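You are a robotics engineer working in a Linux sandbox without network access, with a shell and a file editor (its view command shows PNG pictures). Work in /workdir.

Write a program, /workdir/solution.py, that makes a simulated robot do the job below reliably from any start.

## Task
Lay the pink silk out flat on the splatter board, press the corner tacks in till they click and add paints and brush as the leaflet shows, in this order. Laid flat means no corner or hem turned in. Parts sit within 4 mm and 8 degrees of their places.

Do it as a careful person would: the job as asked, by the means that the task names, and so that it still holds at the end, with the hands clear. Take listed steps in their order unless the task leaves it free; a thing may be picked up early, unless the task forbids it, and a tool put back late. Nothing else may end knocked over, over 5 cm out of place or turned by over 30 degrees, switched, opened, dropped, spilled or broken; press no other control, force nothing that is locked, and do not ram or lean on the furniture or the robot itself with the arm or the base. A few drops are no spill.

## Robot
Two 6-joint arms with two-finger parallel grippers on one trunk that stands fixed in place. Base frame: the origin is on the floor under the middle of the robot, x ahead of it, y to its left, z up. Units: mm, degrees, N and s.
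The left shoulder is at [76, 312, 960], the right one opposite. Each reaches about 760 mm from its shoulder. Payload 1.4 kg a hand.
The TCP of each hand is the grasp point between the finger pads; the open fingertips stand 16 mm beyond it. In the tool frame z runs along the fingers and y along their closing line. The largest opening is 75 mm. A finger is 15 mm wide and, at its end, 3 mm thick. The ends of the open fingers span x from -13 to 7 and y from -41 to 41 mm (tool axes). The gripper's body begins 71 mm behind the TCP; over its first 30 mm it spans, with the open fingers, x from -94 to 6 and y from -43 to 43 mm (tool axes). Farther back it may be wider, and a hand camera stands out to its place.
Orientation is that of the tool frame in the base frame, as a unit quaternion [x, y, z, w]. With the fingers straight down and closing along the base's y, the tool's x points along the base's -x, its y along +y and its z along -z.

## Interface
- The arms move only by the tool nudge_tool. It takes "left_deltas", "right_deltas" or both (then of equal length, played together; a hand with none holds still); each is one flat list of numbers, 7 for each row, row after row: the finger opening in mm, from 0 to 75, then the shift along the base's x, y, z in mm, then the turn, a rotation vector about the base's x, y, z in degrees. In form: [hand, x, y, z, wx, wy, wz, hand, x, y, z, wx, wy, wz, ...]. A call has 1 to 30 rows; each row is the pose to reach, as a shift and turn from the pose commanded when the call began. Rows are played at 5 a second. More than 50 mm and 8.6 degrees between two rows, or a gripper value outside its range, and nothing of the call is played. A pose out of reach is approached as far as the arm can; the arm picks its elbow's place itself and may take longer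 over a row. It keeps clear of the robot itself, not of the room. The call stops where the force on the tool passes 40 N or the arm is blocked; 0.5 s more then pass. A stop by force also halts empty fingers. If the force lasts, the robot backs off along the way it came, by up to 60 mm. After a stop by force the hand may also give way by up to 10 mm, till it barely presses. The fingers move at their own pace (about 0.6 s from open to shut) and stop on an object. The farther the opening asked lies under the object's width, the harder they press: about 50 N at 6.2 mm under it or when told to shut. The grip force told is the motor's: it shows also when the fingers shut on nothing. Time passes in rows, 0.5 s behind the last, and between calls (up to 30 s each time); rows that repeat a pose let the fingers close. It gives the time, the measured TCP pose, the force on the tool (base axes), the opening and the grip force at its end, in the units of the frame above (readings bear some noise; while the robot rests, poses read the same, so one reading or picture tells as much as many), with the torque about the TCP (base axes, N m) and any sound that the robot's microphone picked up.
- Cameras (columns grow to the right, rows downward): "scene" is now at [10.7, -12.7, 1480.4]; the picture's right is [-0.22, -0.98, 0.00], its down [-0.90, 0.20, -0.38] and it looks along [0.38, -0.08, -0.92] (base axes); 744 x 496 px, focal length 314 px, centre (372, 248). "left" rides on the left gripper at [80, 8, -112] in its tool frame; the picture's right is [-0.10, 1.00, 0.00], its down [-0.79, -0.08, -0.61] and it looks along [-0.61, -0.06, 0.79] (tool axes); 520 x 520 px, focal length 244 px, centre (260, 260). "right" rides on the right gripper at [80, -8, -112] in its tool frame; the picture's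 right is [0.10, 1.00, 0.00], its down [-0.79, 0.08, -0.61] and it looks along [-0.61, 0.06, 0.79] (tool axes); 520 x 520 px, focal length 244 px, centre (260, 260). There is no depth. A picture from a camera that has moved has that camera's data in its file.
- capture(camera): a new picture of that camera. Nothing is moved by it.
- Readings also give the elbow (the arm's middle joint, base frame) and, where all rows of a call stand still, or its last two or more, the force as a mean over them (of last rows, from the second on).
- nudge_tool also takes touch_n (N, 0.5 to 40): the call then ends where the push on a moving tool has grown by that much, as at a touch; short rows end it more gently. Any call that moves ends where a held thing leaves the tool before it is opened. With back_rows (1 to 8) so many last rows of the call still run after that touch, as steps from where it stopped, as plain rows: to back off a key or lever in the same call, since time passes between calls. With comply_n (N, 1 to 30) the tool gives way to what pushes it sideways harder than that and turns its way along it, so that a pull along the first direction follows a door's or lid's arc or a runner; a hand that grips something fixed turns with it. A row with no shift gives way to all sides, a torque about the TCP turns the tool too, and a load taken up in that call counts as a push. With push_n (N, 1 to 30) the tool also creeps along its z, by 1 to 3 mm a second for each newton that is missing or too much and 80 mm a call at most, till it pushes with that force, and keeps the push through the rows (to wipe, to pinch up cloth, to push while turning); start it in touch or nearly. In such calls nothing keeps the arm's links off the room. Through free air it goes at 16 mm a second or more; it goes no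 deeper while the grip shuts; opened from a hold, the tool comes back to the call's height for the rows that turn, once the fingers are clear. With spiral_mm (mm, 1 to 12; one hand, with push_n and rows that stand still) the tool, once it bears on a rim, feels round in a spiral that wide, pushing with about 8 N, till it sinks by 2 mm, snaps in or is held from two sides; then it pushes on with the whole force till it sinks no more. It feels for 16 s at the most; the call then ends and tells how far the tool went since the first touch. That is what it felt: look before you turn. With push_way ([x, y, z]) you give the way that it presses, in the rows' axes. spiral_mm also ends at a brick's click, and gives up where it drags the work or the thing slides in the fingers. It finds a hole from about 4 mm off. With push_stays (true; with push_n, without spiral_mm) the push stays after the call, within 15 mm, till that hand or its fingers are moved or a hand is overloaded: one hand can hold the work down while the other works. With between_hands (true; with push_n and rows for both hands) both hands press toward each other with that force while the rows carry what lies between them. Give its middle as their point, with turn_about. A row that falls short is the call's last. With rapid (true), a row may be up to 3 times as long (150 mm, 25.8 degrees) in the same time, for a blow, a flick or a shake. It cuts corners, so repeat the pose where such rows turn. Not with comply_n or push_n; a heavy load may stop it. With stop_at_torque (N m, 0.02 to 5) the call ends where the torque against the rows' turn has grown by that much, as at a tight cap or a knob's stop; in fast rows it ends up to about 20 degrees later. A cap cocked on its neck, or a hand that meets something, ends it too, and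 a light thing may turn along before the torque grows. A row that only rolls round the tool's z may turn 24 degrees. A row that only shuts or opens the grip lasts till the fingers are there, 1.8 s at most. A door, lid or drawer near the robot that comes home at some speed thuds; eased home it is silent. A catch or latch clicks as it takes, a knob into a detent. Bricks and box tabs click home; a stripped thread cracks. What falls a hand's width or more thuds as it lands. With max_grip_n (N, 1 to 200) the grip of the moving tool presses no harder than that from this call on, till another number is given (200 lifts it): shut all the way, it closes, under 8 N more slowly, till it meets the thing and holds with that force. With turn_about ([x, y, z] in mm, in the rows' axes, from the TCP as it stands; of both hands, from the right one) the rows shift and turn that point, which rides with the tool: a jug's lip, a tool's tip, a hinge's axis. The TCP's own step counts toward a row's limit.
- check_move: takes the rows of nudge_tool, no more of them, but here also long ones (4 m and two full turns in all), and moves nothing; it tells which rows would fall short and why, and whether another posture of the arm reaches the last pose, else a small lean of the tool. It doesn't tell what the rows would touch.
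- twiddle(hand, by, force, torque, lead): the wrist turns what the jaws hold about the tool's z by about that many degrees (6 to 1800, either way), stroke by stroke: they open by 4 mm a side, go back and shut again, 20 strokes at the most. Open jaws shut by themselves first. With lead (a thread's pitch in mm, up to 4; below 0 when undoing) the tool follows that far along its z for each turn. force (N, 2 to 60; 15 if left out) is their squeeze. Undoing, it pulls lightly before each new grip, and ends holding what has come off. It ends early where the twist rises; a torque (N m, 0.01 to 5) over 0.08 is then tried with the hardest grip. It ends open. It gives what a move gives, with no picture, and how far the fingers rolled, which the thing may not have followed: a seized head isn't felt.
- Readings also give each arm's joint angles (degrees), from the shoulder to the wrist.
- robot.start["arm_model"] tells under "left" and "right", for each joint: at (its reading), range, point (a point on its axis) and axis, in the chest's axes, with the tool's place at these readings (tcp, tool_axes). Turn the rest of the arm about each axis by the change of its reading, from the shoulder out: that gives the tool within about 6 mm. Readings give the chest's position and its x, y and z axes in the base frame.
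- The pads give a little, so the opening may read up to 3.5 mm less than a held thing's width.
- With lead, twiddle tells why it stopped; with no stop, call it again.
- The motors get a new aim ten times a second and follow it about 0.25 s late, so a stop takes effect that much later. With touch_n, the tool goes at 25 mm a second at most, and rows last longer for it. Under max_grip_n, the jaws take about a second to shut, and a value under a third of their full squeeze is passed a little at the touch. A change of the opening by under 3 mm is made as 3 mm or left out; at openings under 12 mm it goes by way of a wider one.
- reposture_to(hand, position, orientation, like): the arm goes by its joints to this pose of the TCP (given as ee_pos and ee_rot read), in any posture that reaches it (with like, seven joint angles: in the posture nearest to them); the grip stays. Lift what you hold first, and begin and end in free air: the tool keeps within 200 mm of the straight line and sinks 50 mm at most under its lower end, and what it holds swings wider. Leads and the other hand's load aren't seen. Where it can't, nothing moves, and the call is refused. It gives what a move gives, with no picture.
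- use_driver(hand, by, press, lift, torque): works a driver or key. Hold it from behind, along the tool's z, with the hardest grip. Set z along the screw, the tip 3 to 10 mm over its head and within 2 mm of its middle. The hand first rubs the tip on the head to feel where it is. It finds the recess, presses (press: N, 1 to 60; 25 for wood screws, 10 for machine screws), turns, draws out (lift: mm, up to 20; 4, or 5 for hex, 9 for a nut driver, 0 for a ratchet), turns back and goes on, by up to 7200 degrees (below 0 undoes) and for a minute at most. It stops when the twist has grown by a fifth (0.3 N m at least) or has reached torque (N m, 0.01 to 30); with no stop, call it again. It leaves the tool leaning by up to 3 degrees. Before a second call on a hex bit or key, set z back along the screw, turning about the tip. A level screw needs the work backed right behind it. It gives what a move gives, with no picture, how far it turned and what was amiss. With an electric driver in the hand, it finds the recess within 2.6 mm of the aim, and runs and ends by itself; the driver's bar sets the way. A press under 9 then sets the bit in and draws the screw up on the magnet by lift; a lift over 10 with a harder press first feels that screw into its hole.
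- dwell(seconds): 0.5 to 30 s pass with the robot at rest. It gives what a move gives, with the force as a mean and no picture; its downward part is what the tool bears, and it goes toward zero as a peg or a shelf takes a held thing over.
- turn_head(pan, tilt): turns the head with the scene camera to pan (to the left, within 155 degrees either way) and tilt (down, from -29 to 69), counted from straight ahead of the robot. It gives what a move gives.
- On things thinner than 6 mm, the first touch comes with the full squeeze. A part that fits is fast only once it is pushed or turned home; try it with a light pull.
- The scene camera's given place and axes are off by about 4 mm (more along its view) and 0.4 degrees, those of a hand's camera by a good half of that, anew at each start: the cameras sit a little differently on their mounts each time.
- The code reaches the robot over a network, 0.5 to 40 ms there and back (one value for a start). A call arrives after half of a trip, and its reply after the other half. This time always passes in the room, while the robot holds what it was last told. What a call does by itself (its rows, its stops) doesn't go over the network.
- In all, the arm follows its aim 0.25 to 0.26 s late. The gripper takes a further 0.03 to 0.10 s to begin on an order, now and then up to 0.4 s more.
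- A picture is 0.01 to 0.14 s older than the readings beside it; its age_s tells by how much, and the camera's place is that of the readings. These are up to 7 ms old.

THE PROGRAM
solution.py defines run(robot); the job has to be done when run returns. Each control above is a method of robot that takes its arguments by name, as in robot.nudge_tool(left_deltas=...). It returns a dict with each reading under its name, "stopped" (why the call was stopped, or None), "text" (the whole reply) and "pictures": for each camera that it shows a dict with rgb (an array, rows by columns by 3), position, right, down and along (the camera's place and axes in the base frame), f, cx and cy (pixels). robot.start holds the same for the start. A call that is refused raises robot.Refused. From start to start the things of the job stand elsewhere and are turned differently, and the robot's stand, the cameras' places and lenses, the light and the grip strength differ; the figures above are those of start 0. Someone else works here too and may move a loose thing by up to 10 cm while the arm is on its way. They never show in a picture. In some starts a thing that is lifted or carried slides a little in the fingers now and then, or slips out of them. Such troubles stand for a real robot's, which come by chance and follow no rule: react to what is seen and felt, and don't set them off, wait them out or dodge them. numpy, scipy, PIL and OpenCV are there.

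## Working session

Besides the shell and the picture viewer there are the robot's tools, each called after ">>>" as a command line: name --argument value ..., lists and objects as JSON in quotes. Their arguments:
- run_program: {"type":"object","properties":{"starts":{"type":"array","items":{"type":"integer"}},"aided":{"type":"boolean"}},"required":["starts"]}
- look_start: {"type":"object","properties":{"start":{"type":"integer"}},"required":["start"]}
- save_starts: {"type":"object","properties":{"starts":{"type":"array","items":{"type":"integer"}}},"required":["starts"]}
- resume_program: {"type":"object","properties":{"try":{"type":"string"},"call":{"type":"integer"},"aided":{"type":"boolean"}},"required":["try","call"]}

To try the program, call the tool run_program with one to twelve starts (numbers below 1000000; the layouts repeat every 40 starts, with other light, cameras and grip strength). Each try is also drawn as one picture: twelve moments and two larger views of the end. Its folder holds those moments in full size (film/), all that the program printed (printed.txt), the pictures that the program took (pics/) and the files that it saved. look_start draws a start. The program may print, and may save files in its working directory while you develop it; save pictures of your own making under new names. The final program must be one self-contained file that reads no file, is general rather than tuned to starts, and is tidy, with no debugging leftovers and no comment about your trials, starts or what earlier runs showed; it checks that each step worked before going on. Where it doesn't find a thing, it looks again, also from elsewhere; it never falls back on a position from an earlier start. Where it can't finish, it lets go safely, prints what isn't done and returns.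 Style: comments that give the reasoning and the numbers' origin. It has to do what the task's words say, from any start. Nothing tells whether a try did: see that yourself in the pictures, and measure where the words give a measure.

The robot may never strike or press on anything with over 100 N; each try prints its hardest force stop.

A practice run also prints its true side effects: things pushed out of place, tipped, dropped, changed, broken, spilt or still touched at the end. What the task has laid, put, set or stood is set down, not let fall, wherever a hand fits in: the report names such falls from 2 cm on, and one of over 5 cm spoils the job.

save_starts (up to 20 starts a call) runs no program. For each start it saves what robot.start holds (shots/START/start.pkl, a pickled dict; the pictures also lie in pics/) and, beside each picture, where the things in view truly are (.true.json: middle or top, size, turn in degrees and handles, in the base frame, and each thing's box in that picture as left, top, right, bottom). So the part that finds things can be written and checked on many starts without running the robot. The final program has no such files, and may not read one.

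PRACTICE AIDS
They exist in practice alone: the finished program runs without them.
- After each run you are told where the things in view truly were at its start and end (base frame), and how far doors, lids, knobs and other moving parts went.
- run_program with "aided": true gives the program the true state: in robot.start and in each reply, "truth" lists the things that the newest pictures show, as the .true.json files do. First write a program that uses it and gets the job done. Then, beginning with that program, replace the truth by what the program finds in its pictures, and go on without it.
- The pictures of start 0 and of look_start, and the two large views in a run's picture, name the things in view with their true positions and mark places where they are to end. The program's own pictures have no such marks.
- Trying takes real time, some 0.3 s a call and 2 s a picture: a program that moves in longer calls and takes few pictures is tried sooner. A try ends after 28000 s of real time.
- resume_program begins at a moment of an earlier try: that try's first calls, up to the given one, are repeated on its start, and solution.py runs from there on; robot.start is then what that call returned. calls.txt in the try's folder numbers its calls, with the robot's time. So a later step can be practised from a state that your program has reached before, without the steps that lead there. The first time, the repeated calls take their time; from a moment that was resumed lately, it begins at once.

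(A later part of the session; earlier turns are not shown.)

```bash
cd /workdir; ls; ls dev | head -100; cat dev/final.sh; cat dev/build.sh; cat solution.py; wc -l dev/src/*.py
```

```text
dev
pics
runs
shots
solution.py
start0
v
__pycache__
ba.py
before.py
build.sh
cal.pkl
cal2.pkl
calls.py
cols.py
corner.py
ed.py
ends.py
errs.pkl
exp_carry.py
exp_guard.py
exp_guard2.py
exp_lay.py
exp_lay2.py
final.sh
fit.py
fric.py
guard.py
held
held.py
joints.py
k.py
kin0.py
layouts.pkl
mk_held.py
mk_lost.py
mk_surveys.py
mont.py
o
old_35.py
old_60_spread.py
old_views.py
pic.py
raw.py
rec.py
rect.py
scene_poses.pkl
scenes.py
sk.py
sol.py
solution_033.py
solution_043.py
solution_051.py
solution_055.py
solution_061.py
src
src_031
src_033
src_043
src_049
src_051
src_055
src_061
stub_35.py
stub_drop.py
stub_full.py
stub_lying.py
stub_nosilk.py
stub_pat.py
stub_putback.py
stub_resume.py
survey.py
surveys
t1.py
t2.py
t_252.py
t_35.py
t_625.py
t_black.py
t_black2.py
t_black3.py
t_blk.py
t_blk2.py
t_blk3.py
t_block.py
t_cal.py
t_cal2.py
t_drop.py
t_end.py
t_exam.py
t_find.py
t_find2.py
t_fit.py
t_glare.py
t_guard.py
t_head.py
t_held.py
t_lying.py
t_lying2.py
t_mc.py
t_mc2.py
t_plan.py
t_seam.py
t_sight.py
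t_silk.py
t_slide.py
t_slide2.py
#!/bin/bash
cd /workdir/dev; ./build.sh; grep -v '^ *\(log\|show\)(' sol.py > ../solution.py; cd ..; python3 -c "import solution"; grep -n 'log(\|show(' solution.py; wc -l solution.py
#!/bin/bash
cd /workdir/dev; cat src/*.py > sol.py; python3 -c "import sol"
import sys,traceback; sys.path.insert(0,'/workdir/dev')
import rec,sol
def run(robot):
    robot=rec.start(robot)
    try:
        r=sol.Robot(robot);r.find_board();r.room.placed=sol.GOALS[:{7:5,16:6,641:3}[robot.k]]
        for arm in r.arms:r.calibrate(arm);r.park(arm)
        laying=sol.Laying(r);a=sol.Assembly(r);sol.log('snap',a);a.assemble(laying);sol.log('DONE')
    except Exception: sol.log(traceback.format_exc()[-700:])
   201 dev/src/10_geometry.py
   298 dev/src/20_board.py
   297 dev/src/30_parts.py
    89 dev/src/35_silk_sight.py
   365 dev/src/40_arm.py
   305 dev/src/50_room.py
   110 dev/src/55_robot.py
   173 dev/src/60_silk.py
   395 dev/src/70_assembly.py
    21 dev/src/80_job.py
  2254 total
```

```bash
cd /workdir/dev; cat src/10_geometry.py src/40_arm.py
```

```text
"""Set up the splatter board: silk, tacks, paints and brush, in that order.

All places are in the board's frame: origin in the middle of the drawn square,
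x away from the robot, y toward the wooden strip, z up. Units: mm, degrees, N.
"""
from contextlib import suppress
from copy import copy

import cv2
import numpy as np
from scipy.spatial.distance import cdist
from scipy.spatial.transform import Rotation

UP = np.array([0.0, 0.0, 1.0])
HANDS = ("left", "right")


class Trouble(Exception):
    """A step did not work out; whoever catches it tries again or gives up."""


class Stuck(Trouble):
    """A part can't be taken without more force than is allowed."""


# ---------------------------------------------------------------- geometry

def vec(*values):
    return np.array(values, float)


def norm(v):
    return np.linalg.norm(v, axis=-1)


def unit(v):
    return v / (norm(v)[..., None] + 1e-12)


def sin(degrees):
    return np.sin(np.radians(degrees))


def cos(degrees):
    return np.cos(np.radians(degrees))


def atan2(y, x):
    return np.degrees(np.arctan2(y, x))


def bearing(v):
    return atan2(v[..., 1], v[..., 0])


def angle_between(a, b):
    return np.degrees(np.arccos(np.clip((unit(a) * unit(b)).sum(-1), -1, 1)))


def heading(degrees):
    """Level unit vectors with these bearings."""
    return np.stack([cos(degrees), sin(degrees), 0.0 * np.asarray(degrees)], -1)


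def rot(axis, degrees):
    """Rotation matrices about "x", "y" or "z", for any array of angles."""
    k = "xyz".index(axis)
    i, j = (k + 1) % 3, (k + 2) % 3
    R = np.zeros(np.shape(degrees) + (3, 3))
    R[..., k, k] = 1
    R[..., i, i] = R[..., j, j] = cos(degrees)
    R[..., j, i] = sin(degrees)
    R[..., i, j] = -R[..., j, i]
    return R


def turn(rotvec):
    return Rotation.from_rotvec(rotvec, degrees=True).as_matrix()


def rotvec(R):
    return Rotation.from_matrix(R).as_rotvec(degrees=True)


def inverse(R):
    return np.swapaxes(R, -1, -2)


def apply(R, v):
    return (R @ np.asarray(v, float)[..., None])[..., 0]


def frame_about(axis):
    """Some rotation matrix whose z is this axis."""
    x = unit(np.cross(np.eye(3)[np.argmin(abs(axis))], axis))
    return np.column_stack([x, np.cross(axis, x), axis])


def grid(*ranges):
    """All combinations of the values, one in each row."""
    return np.stack(np.meshgrid(*ranges, indexing="ij"), -1).reshape(-1, len(ranges)).astype(float)


def tool(yaw=0.0, lean=0.0, roll=0.0):
    """Fingers down, leaning toward the bearing `yaw` and rolled about themselves."""
    return rot("z", yaw) @ rot("y", -np.asarray(lean)) @ rot("z", roll) @ FINGERS_DOWN


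def ramp(x, low, high):
    """0 at `low`, 1 at `high`, whichever is the greater."""
    return np.clip((x - low) / (high - low), 0, 1)


def wrap(degrees):
    return (degrees + 180) % 360 - 180


class Solid:
    """A box with these half sizes or, if `turned`, a cylinder about its z."""

    def __init__(self, centre, half, axes=np.eye(3), turned=False):
        self.centre, self.half, self.axes, self.turned = vec(*centre), vec(*half), axes, turned

    def distance(self, points):
        local = abs((points - self.centre) @ self.axes)
        if self.turned:
            local[..., 0], local[..., 1] = norm(local[..., :2]), 0
        out = local - self.half
        return norm(np.maximum(out, 0)) + np.minimum(out.max(-1), 0)

    def corners(self):
        local = grid((-1, 1), (-1, 1), (-1, 1))
        if self.turned:
            local = np.vstack([heading(np.arange(0, 360, 30)) + end * UP for end in (-1, 1)])
        return self.centre + (local * self.half) @ self.axes.T


# -------------------------------------------------------------- kinematics
# Link sizes are those of robot.start["arm_model"]. Both arms are alike when
# the joints are counted as: swing, shoulder, elbow, wrist pitch, wrist yaw, roll.

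FINGERS_DOWN = np.diag([-1.0, 1.0, -1.0])
ARM_BASE = {"left": vec(60, 300, 960), "right": vec(60, -300, 960)}
SHOULDER_OUT, UPPER_ARM, FOREARM, WRIST_LINK = 20.0, 264.0, 252.24, 74.0
FOREARM_KINK = 13.76
WRIST_TO_TCP = vec(44, 0, 166.3)
# The elbow's low end is not its stop: nearly stretched, the arm cannot be steered.
JOINT_LOW = vec(-120, -60, 24, -88, -88, -118)
JOINT_HIGH = vec(120, 118, 165, 88, 88, 118)


def link_angles(q):
    """Forward lean from the upright of upper arm, forearm and wrist link."""
    return q[..., 1], q[..., 1] + q[..., 2] - FOREARM_KINK, q[..., 1] + q[..., 2] + q[..., 3]


def forward(q):
    """TCP pose, from the arm's base, for joint angles (..., 6)."""
    a, b, c = link_angles(q)
    out = SHOULDER_OUT + UPPER_ARM * sin(a) + FOREARM * sin(b) + WRIST_LINK * sin(c)
    up = UPPER_ARM * cos(a) + FOREARM * cos(b) + WRIST_LINK * cos(c)
    wrist = np.stack([out * cos(q[..., 0]), out * sin(q[..., 0]), up], -1)
    R = rot("z", q[..., 0]) @ rot("y", c - 180) @ rot("x", q[..., 4]) @ rot("z", q[..., 5]) @ FINGERS_DOWN
    return wrist + R @ WRIST_TO_TCP, R


def backward(p, R):
    """Joint angles for TCP poses, elbow up. Out of reach, the elbow is under its limit."""
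    wrist = p - R @ WRIST_TO_TCP
    swing = bearing(wrist)
    M = rot("z", -swing) @ R @ FINGERS_DOWN
    pitch = atan2(M[..., 0, 2], M[..., 2, 2]) + 180
    yaw = np.degrees(np.arcsin(np.clip(-M[..., 1, 2], -1, 1)))
    out = norm(wrist[..., :2]) - SHOULDER_OUT - WRIST_LINK * sin(pitch)
    up = wrist[..., 2] - WRIST_LINK * cos(pitch)
    spread = (out ** 2 + up ** 2 - UPPER_ARM ** 2 - FOREARM ** 2) / (2 * UPPER_ARM * FOREARM)
    bend = np.degrees(np.arccos(np.clip(spread, -1, 1)))
    shoulder = atan2(out, up) - atan2(FOREARM * sin(bend), UPPER_ARM + FOREARM * cos(bend))
    elbow = bend + FOREARM_KINK
    return np.stack([swing, shoulder, elbow, pitch - shoulder - elbow, yaw, atan2(M[..., 1, 0], M[..., 1, 1])], -1)


def levers(q):
    """The torque (N m) that each joint needs for one newton at the TCP along x, y and z."""
    p = forward(q[..., None, :] + np.vstack([np.zeros(6), np.eye(6) * 0.01]))[0]
    return (p[..., 1:, :] - p[..., :1, :]) / np.radians(0.01) / 1000


def joint_room(q):
    """Degrees left to the nearest joint limit."""
    return np.minimum(q - JOINT_LOW, JOINT_HIGH - q).min(-1)


def gravity_load(q):
    """Rough share of the arm's weight that bends each joint: its lever, scaled to about 1."""
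    a, b, c = link_angles(q)
    hand = (WRIST_LINK + 60 * cos(q[..., 4])) * sin(c)
    fore = FOREARM * sin(b) + hand / 2
    return np.stack([0 * a, (1.3 * UPPER_ARM * sin(a) + fore) / 500, fore / 250, hand / 100, sin(q[..., 4]), 0 * a], -1)


# ---------------------------------------------------------------- the arms

# The hand cameras' nominal mounts (place and rotation vector in the tool frame).
CAMERA_MOUNT = {"left": (vec(80, 8, -112), vec(-28.46, -31.36, 91.77)),
                "right": (vec(80, -8, -112), vec(-30.58, -27.73, 81.12))}
FINGERTIP, WIDE_OPEN, LINK_RADIUS = 16.0, 75.0, 48.0

# The motors' readings are off by joint zeros, sag under weight, play in the
# gears and the seat of the arm and of the hand. These are fitted to pictures
# of the board; below are their usual values and how far they stray.
ZERO, SAG, PLAY, SEAT, SEAT_TURN, HAND, HAND_TURN = (
    slice(0, 6), slice(6, 12), slice(12, 18), slice(18, 21), slice(21, 24), slice(24, 27), slice(27, 30))
ERROR_USUAL = np.r_[np.zeros(6), 0, 0.8, 0.7, 0.3, -0.3, 0, -0.14, -0.07, -0.08, -0.04, -0.05, -0.05,
                    np.zeros(3), 0, -0.8, 0, np.zeros(6)]
ERROR_SPREAD = np.r_[0.7, 1, 1.5, 3, 1, 2, 0.01, 0.5, 0.5, 0.3, 0.3, 0.01, [0.04] * 6,
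                     17, 8, 10, 0.4, 0.5, 0.01, [0.7] * 3, [0.25] * 3]
# What that model leaves unexplained at any one pose: 0.5 mm and 0.1 degrees, with some to spare.
POSE_NOISE = np.diag([0.7] * 3 + [0.12] * 3) ** 2
# A joint comes to rest this far short of its command (degrees), by friction.
FRICTION = vec(0.22, 0.6, 0.55, 0.35, 0.3, 0.4)
# N m for each degree that a joint's command leads its reading, measured by pressing on the board.
STIFFNESS = vec(1.4, 1.4, 1.4, 0.22, 0.22, 0.22)
# The robot keeps its hands out of this box round its own plate (base frame, probed with check_move).
GUARDED = Solid((0, 0, 828), (180, 444, 42))
# From about 58 mm between a hand's true and read place, the robot reports it blocked even in free air.
MISREAD = 52.0


def hand_hulls(opening):
    """Corner points (tool frame) of the hand's convex parts: two fingers, slide and wrist."""
    hulls = []
    for side in (-1, 1):
        y = opening / 2
        hulls.append(np.vstack([grid((-4, 7), (side * y, side * (y + 3.5)), [FINGERTIP]),
                                grid((-42, 7), (side * y, side * (y + 13)), [-30]),
                                grid((-88, 7), (side * y, side * (y + 26)), (-66, -82))]))
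    return hulls + [grid((-94, 7), (-50, 50), (-68, -104)), grid((-80, -10), (-36, 36), (-100, -200))]


def hand_balls(opening):
    """The hand as balls, rows of centre (tool frame) and radius: fingers, slide, motor, camera strut, camera."""
    balls = []
    for z in (14.3, 9, 3, -5, -15, -28, -42, -58):
        back, thick = (np.interp(z, (-66, -30, FINGERTIP), sizes) for sizes in ((-88, -42, -9), (20, 12, 3.5)))
        for x in np.linspace(back + thick / 2, 7 - thick / 2, 3 if z > -20 else 4):
            balls += [(x, side * (opening + thick) / 2, z, 0.55 * thick) for side in (-1, 1)]
    return np.vstack([balls, grid((-78, -44, -10), (-30, 0, 30), [-87], [22]), (-44, 0, -125, 38),
                      (15, 0, -134, 14), (48, 0, -127, 14), (86, -8, -120, 19), (86, 8, -120, 19)])


def away(R):
    """The way in which open fingers leave a part without brushing it.

    That is as near to straight up as may be, but fingers that point at the robot back out from under its plate.
    """
    wish, across = UP + np.maximum(-R[..., :1, 2], 0) * (1.2, 0, 0), R[..., :, 1]
    return unit(wish - across * (across * wish).sum(-1, keepdims=True))


def find_fingertip(view, near):
    """The pixel of a dark fingertip's very end, which points up in the picture; None on a dark ground."""
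    u, v = np.round(near).astype(int)
    patch = cv2.resize(view.rgb[v - 16:v + 24, u - 22:u + 22].mean(2).astype(np.float32), None, fx=4, fy=4)
    dark, light = np.percentile(patch, (4, 60))
    pieces = blobs(patch < (dark + light) / 2, 400)
    if light - dark < 50 or len(pieces) != 1 or pieces[0][0].any():
        return None
    points = pixels_of(pieces[0])
    top = points[:, 1].min()
    end = points[points[:, 1] < top + 20, 0]
    return vec(u - 22.375 + end.mean() / 4, v - 16.5 + top / 4) if np.ptp(end) < 50 else None


class Link:
    """The robot, with its newest readings."""

    def __init__(self, robot):
        self.robot = robot
        self.reply = robot.start
        self.clicks = 0

    def call(self, name, **arguments):
        try:
            self.reply = getattr(self.robot, name)(**arguments)
        except self.robot.Refused as refusal:
            raise Trouble(f"{name} was refused: {refusal}") from refusal
        self.clicks += any(sound in self.reply["text"].partition("heard")[2] for sound in ("snap", "click"))
        return self.reply

    def picture(self, camera):
        return self.robot.capture(camera=camera)["pictures"][camera]

    def play(self, paths):
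        """Run paths {arm: joint rows} of equal length together. True if nothing cut them short."""
        commands = np.array([arm.commands(path) for arm, path in paths.items()])
        # nudge_tool takes rows of up to 50 mm and 8.6 degrees; longer ones are split.
        p, R = forward(commands)
        turned = norm(rotvec((R[:, 1:] @ inverse(R[:, :-1])).reshape(-1, 3, 3))).reshape(len(paths), -1)
        splits = np.maximum(norm(np.diff(p, axis=1)) / 48, turned / 8.2).max(0).astype(int) + 1
        rows = np.concatenate([np.linspace(commands[:, k], commands[:, k + 1], count + 1)[1:]
                               for k, count in enumerate(splits)])
        for batch in np.array_split(rows, (len(rows) + 29) // 30):
            orders = {arm.name + "_deltas": arm.deltas(batch[:, k]) for k, arm in enumerate(paths)}
            reply = self.call("nudge_tool", **orders)
            whole = not reply["stopped"] and "out of reach" not in reply["text"]
            for arm, command in zip(paths, batch[-1]):
                arm.command, arm.pushed = command, arm.push
                arm.take_note(whole)
            if not whole:
                return False
        return True


class Arm:
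    """One arm, steered by where its hand truly is in the board's frame."""

    def __init__(self, link, name):
        self.link, self.name, self.side = link, name, 1 if name == "left" else -1
        self.base, self.axes = ARM_BASE[name], np.eye(3)
        self.errors, self.covariance = ERROR_USUAL.copy(), np.diag(ERROR_SPREAD ** 2)
        self.sightings, self.calibrated = [], False
        self.mounts, self.mount_known = [], False
        self.mount, self.mount_axes = CAMERA_MOUNT[name][0], turn(CAMERA_MOUNT[name][1])
        self.opening = WIDE_OPEN
        self.q = self.read_joints()
        self.command = self.q.copy()
        self.way = np.zeros(6)      # which way each joint was last driven, -1 to 1
        self.slack = np.zeros(6)    # on which side of its play each joint rests
        self.droop = np.zeros(6)    # command minus reading that is not friction
        self.friction = FRICTION.copy()
        self.local = np.zeros(3)    # what the last picture added to the model, good near there
        self.push = np.zeros(3)     # the force that the hand is to put on its work by the end of the next move
        self.pushed = np.zeros(3)
        self.touching = False
        self.held = None            # the part in the fingers, in the tool frame
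        self.gain = None

    def read_joints(self):
        """The joint readings, whose rounding is made good by the finer reading of the TCP's place."""
        reply = self.link.reply
        swing, shoulder, _, elbow, pitch, yaw, roll = reply[self.name + "_joint angles"]
        q = vec(-self.side * swing, shoulder, elbow, pitch, self.side * (yaw - 90), self.side * roll)
        miss = reply[self.name + "_ee_pos"] - ARM_BASE[self.name] - forward(q)[0]
        return q + np.degrees(np.linalg.pinv(levers(q).T) @ miss / 1000)

    @property
    def width(self):
        return self.link.reply[self.name + "_gripper_width"]

    @property
    def force(self):
        return vec(*self.link.reply[self.name + "_ft_force"])

    def model(self, q, slack, e):
        p, R = forward(q + e[..., ZERO] + e[..., SAG] * gravity_load(q) + e[..., PLAY] * slack)
        seat = self.axes @ turn(e[..., SEAT_TURN])
        return (self.base + e[..., SEAT] + apply(seat, p + apply(R, e[..., HAND])),
                seat @ R @ turn(e[..., HAND_TURN]))

    def pose(self, q=None):
        """True TCP pose, now or at other joint readings."""
        p, R = self.model(self.q if q is None else q, self.slack, self.errors)
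        return p + self.local, R

    def overstrain(self, q):
        """At these joint readings: by how many mm the hand is read farther off than the robot puts up with."""
        return np.maximum(norm(self.pose(q)[0] - self.base - forward(q)[0] @ self.axes.T) - MISREAD, 0)

    def balls(self, q, opening):
        """Centres (n, balls, 3) and radii of balls that cover hand and arm at n joint readings."""
        p, R = self.pose(q)
        hand, (a, b, c) = hand_balls(opening), link_angles(q)
        outward = heading(q[:, 0]) @ self.axes.T
        chain = [p - R @ WRIST_TO_TCP]
        for lean, length, count in ((c, WRIST_LINK, 1), (b, FOREARM, 4), (a, UPPER_ARM / 4, 1)):
            for _ in range(count):
                chain.append(chain[-1] - length / count * (sin(lean)[:, None] * outward + cos(lean)[:, None] * UP))
        return (np.concatenate([p[:, None] + hand[:, :3] @ inverse(R), np.stack(chain, 1)], 1),
                np.r_[hand[:, 3], [LINK_RADIUS] * len(chain)])

    def distance(self, points):
        """From these points to hand and arm as they are now, taken 30 % stouter, about as the robot's guard does."""
        (centres,), radii = self.balls(self.q[None], self.width)
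        return (cdist(points.reshape(-1, 3), centres) - 1.3 * radii).min(1).reshape(points.shape[:-1])

    def guard_gap(self, q, opening):
        """At n joint commands: mm left till the robot stops the hand. It takes the camera and its strut for a line."""
        (p, R), hand = forward(q), hand_balls(opening)
        hand[-4:, 3] = 0
        return (GUARDED.distance(ARM_BASE[self.name] + p[:, None] + hand[:, :3] @ inverse(R)) - hand[:, 3]).min(1)

    def joints(self, p, R):
        """Joint readings at which the TCP truly has these poses."""
        e = self.errors
        unseat = inverse(self.axes @ turn(e[SEAT_TURN]))
        R = unseat @ R @ inverse(turn(e[HAND_TURN]))
        q = backward(apply(unseat, p - self.local - self.base - e[SEAT]) - R @ e[HAND], R) - e[ZERO]
        q = q - e[SAG] * gravity_load(q - e[SAG] * gravity_load(q)) - e[PLAY] * self.slack
        # A joint that turns back has to cross its play first.
        return q - e[PLAY] * (np.clip(self.slack + (q - self.q) / 0.1, -1, 1) - self.slack)

    # ---- seeing

    def camera(self, q, slack, e):
        p, R = self.model(q, slack, e)
        return p + R @ self.mount, R @ self.mount_axes

    def camera_slopes(self, q, slack):
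        """Camera poses at n readings, and their change with each error of the model (n, 6, errors)."""
        nudged = self.errors + np.vstack([0 * self.errors, np.eye(len(self.errors)) * 0.01])
        p, R = self.camera(q[:, None], slack[:, None], nudged)
        turned = rotvec((R[:, 1:] @ inverse(R[:, :1])).reshape(-1, 3, 3)).reshape(len(q), -1, 3)
        return p[:, 0], R[:, 0], inverse(np.concatenate([p[:, 1:] - p[:, :1], turned], -1)) * 100

    def refit(self):
        """Fit the arm's errors to all sightings of the board so far."""
        q, slack, seen_p, seen_R, A, b = (np.array(column) for column in zip(*self.sightings))
        prior = np.diag(ERROR_SPREAD ** -2.0)
        for sweep in range(3):
            p, R, slopes = self.camera_slopes(q, slack)
            miss = b - apply(A, np.hstack([p - seen_p, rotvec(R @ inverse(seen_R))]))
            # After the first sweep, a sighting that disagrees with the rest loses its say.
            weight = 1 / np.sqrt(1 + (norm(miss) / 5) ** 2 * (sweep > 0))
            J = (A @ slopes * weight[:, None, None]).reshape(-1, len(prior))
            self.covariance = np.linalg.inv(J.T @ J + prior)
            pull = J.T @ (miss * weight[:, None]).ravel() - prior @ (self.errors - ERROR_USUAL)
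            self.errors = self.errors + self.covariance @ pull

    def fit_mount(self, picture):
        """Find the camera's seat on the hand from where it sees the open fingertips."""
        view = View(picture, CAMERA_MOUNT[self.name][0], self.mount_axes)
        ends = grid([6.3], (-self.width / 2 - 1.8, self.width / 2 + 1.8), [FINGERTIP])
        found = [find_fingertip(view, uv) for uv in view.project(ends)]
        if all(uv is not None for uv in found):
            across = [np.eye(3) - np.outer(d, d) for d in view.rays(np.array(found))]
            mount = np.linalg.solve(sum(across), sum(M @ end for M, end in zip(across, ends)))
            # Something dark behind a finger lengthens it, so two pictures have to agree on a likely place.
            if norm(mount - self.mount) < 16 and any(norm(mount - other) < 1 for other in self.mounts):
                self.mount, self.mount_known = mount, True
            self.mounts.append(mount)

    def look(self, covers):
        """A picture with its true pose. The board, where it shows, corrects the arm's model."""
        picture = self.link.picture(self.name)
        if self.width > 70 and not self.mount_known:
            self.fit_mount(picture)
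        (p,), (R,), (slopes,) = self.camera_slopes(self.q[None], self.slack[None])
        view = View(picture, p, R)
        tcp, axes = self.model(self.q, self.slack, self.errors)
        for hull in hand_hulls(self.width):
            view.hide(tcp + hull @ axes.T, 2 if self.mount_known else 8)
        bare = view.free.copy()
        for hull in covers:
            view.hide(hull, 2)
        # A hand that bears on something is bent by it; such a picture says little about the free arm.
        noise = POSE_NOISE * (9 if self.touching else 1)
        if self.calibrated:
            fit = track_board(view, slopes @ self.covariance @ slopes.T + noise)
        else:
            # The first pictures are each fitted for themselves, so that one bad fit can be outvoted.
            fit = seek_board(view, slopes * ERROR_SPREAD ** 2 @ slopes.T + noise)
        if fit is None:
            view.p, view.R = p + self.local, R
        else:
            A, b, _ = fit
            soften = np.linalg.inv(np.linalg.cholesky(np.eye(6) + A @ noise @ A.T))
            self.sightings.append((self.q, self.slack, view.p, view.R, soften @ A, soften @ b))
            self.refit()
            seen = view.p - view.R @ self.mount_axes.T @ self.mount
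            self.local = seen - self.model(self.q, self.slack, self.errors)[0]
        view.balance(self.gain)
        view.free, self.gain = bare, view.gain
        return view

    # ---- moving

    def commands(self, path):
        """The present command and one for each row. Each joint is led by its friction and its share of the push.

        A command that simply lay deeper would also push sideways, as the arm is much stiffer along itself.
        """
        last, rows = self.q, [self.command]
        for q, push in zip(path, np.linspace(self.pushed, self.push, len(path) + 1)[1:]):
            self.way, last = np.clip(self.way + (q - last) / 0.05, -1, 1), q
            rows.append(q + self.droop + self.friction * self.way + levers(q) @ push / STIFFNESS)
        return rows

    def deltas(self, commands):
        """Joint commands as the rows that nudge_tool and check_move take."""
        p, R = forward(np.vstack([self.command, commands]))
        turns = rotvec(R @ R[0].T)
        # The robot blends the rows' rotation vectors, so these must not flip over at 180 degrees.
        for k in range(1, len(turns)):
            turns[k] = min(turns[k], turns[k] - 360 * unit(turns[k]), key=lambda w: norm(w - turns[k - 1]))
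        return np.c_[[self.opening] * len(commands), p[1:] - p[0], turns[1:]].ravel().tolist()

    def take_note(self, as_ordered):
        """After a move, learn from how far each joint trails its command."""
        q = self.read_joints()
        moved, self.q = q - self.q, q
        far = abs(moved) > 1
        self.slack = np.where(far, self.way, np.clip(self.slack + moved / 0.12, -1, 1))
        self.local = self.local * np.exp(-abs(moved).max() / 25)
        if not as_ordered:
            # A call that is cut short leaves the command about where the arm is, or as far on as it still pushes.
            self.push, self.pushed = np.zeros(3), -self.force * self.touching
            self.command = q + self.droop + levers(q) @ self.pushed / STIFFNESS
        elif not self.touching:
            trail = self.command - q - self.droop
            driven = (abs(self.way) > 0.9) & (abs(moved) > 0.1)
            surprise = np.where(driven, trail - self.friction * self.way,
                                trail - np.clip(trail, -self.friction, self.friction))
            # Weight explains up to a degree. Beyond that the command itself was not where it was thought to be.
            usual = surprise / max(abs(surprise).max(), 1)
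            self.command = self.command - (surprise - usual)
            self.droop = self.droop + 0.8 * usual
            self.friction = np.clip(self.friction + 0.1 * usual * self.way * driven, FRICTION / 2, FRICTION * 2)

    def line(self, p, R=None, step=30.0, rows=0):
        """Joint rows along a straight line to a pose: so many, or else `step` mm apart."""
        p0, R0 = self.pose()
        w = np.zeros(3) if R is None else rotvec(R @ R0.T)
        count = rows or int(max(norm(p - p0) / step, norm(w) / min(6.0, step / 2))) + 1
        t = np.arange(1, count + 1)[:, None] / count
        return self.joints(p0 + t * (p - p0), turn(t * w) @ R0)

    def objection(self, p, R):
        """Why the robot's own guard would not let the hand come down to this pose; empty if it would."""
        above, goal = self.joints(np.array([p + 50 * away(R), p]), R)
        rows = self.deltas(np.vstack([np.linspace(self.command, above, 9)[1:], goal]))
        text = self.link.robot.check_move(**{self.name + "_deltas": rows})["text"]
        # The rows that fall short are listed before the reason. Only the last two matter.
        return text if {"8", "9"} & set(text.split("(")[0]) else ""

    def follow(self, path):
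        if joint_room(path).min() < min(0.0, joint_room(self.q)) - 3:
            raise Trouble(f"out of the {self.name} arm's reach")
        return self.link.play({self: path})

    def move(self, p, R=None, step=30.0):
        for _ in range(5):
            if self.follow(self.line(p, R, step)):
                return
            # Reported blocked with no more force than friction gives, it has met nothing and may go on.
            if "blocked" not in (self.link.reply["stopped"] or "") or norm(self.force) > 10:
                break
            if norm(self.pose()[0] - p) < 8:
                return
        raise Trouble(f"the {self.name} arm was stopped")

    def settle(self, p, R, within=0.7):
        """Creep up on a pose until the readings say that it is reached."""
        for _ in range(4):
            if norm(self.pose()[0] - p) < within:
                break
            self.move(p, R)

    def grip(self, opening):
        """Work the fingers while the arm keeps its command."""
        self.opening, row = opening, [float(opening)] + [0.0] * 6
        if self.link.call("nudge_tool", **{self.name + "_deltas": row})["stopped"]:
            self.take_note(False)
        self.q = self.read_joints()
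```

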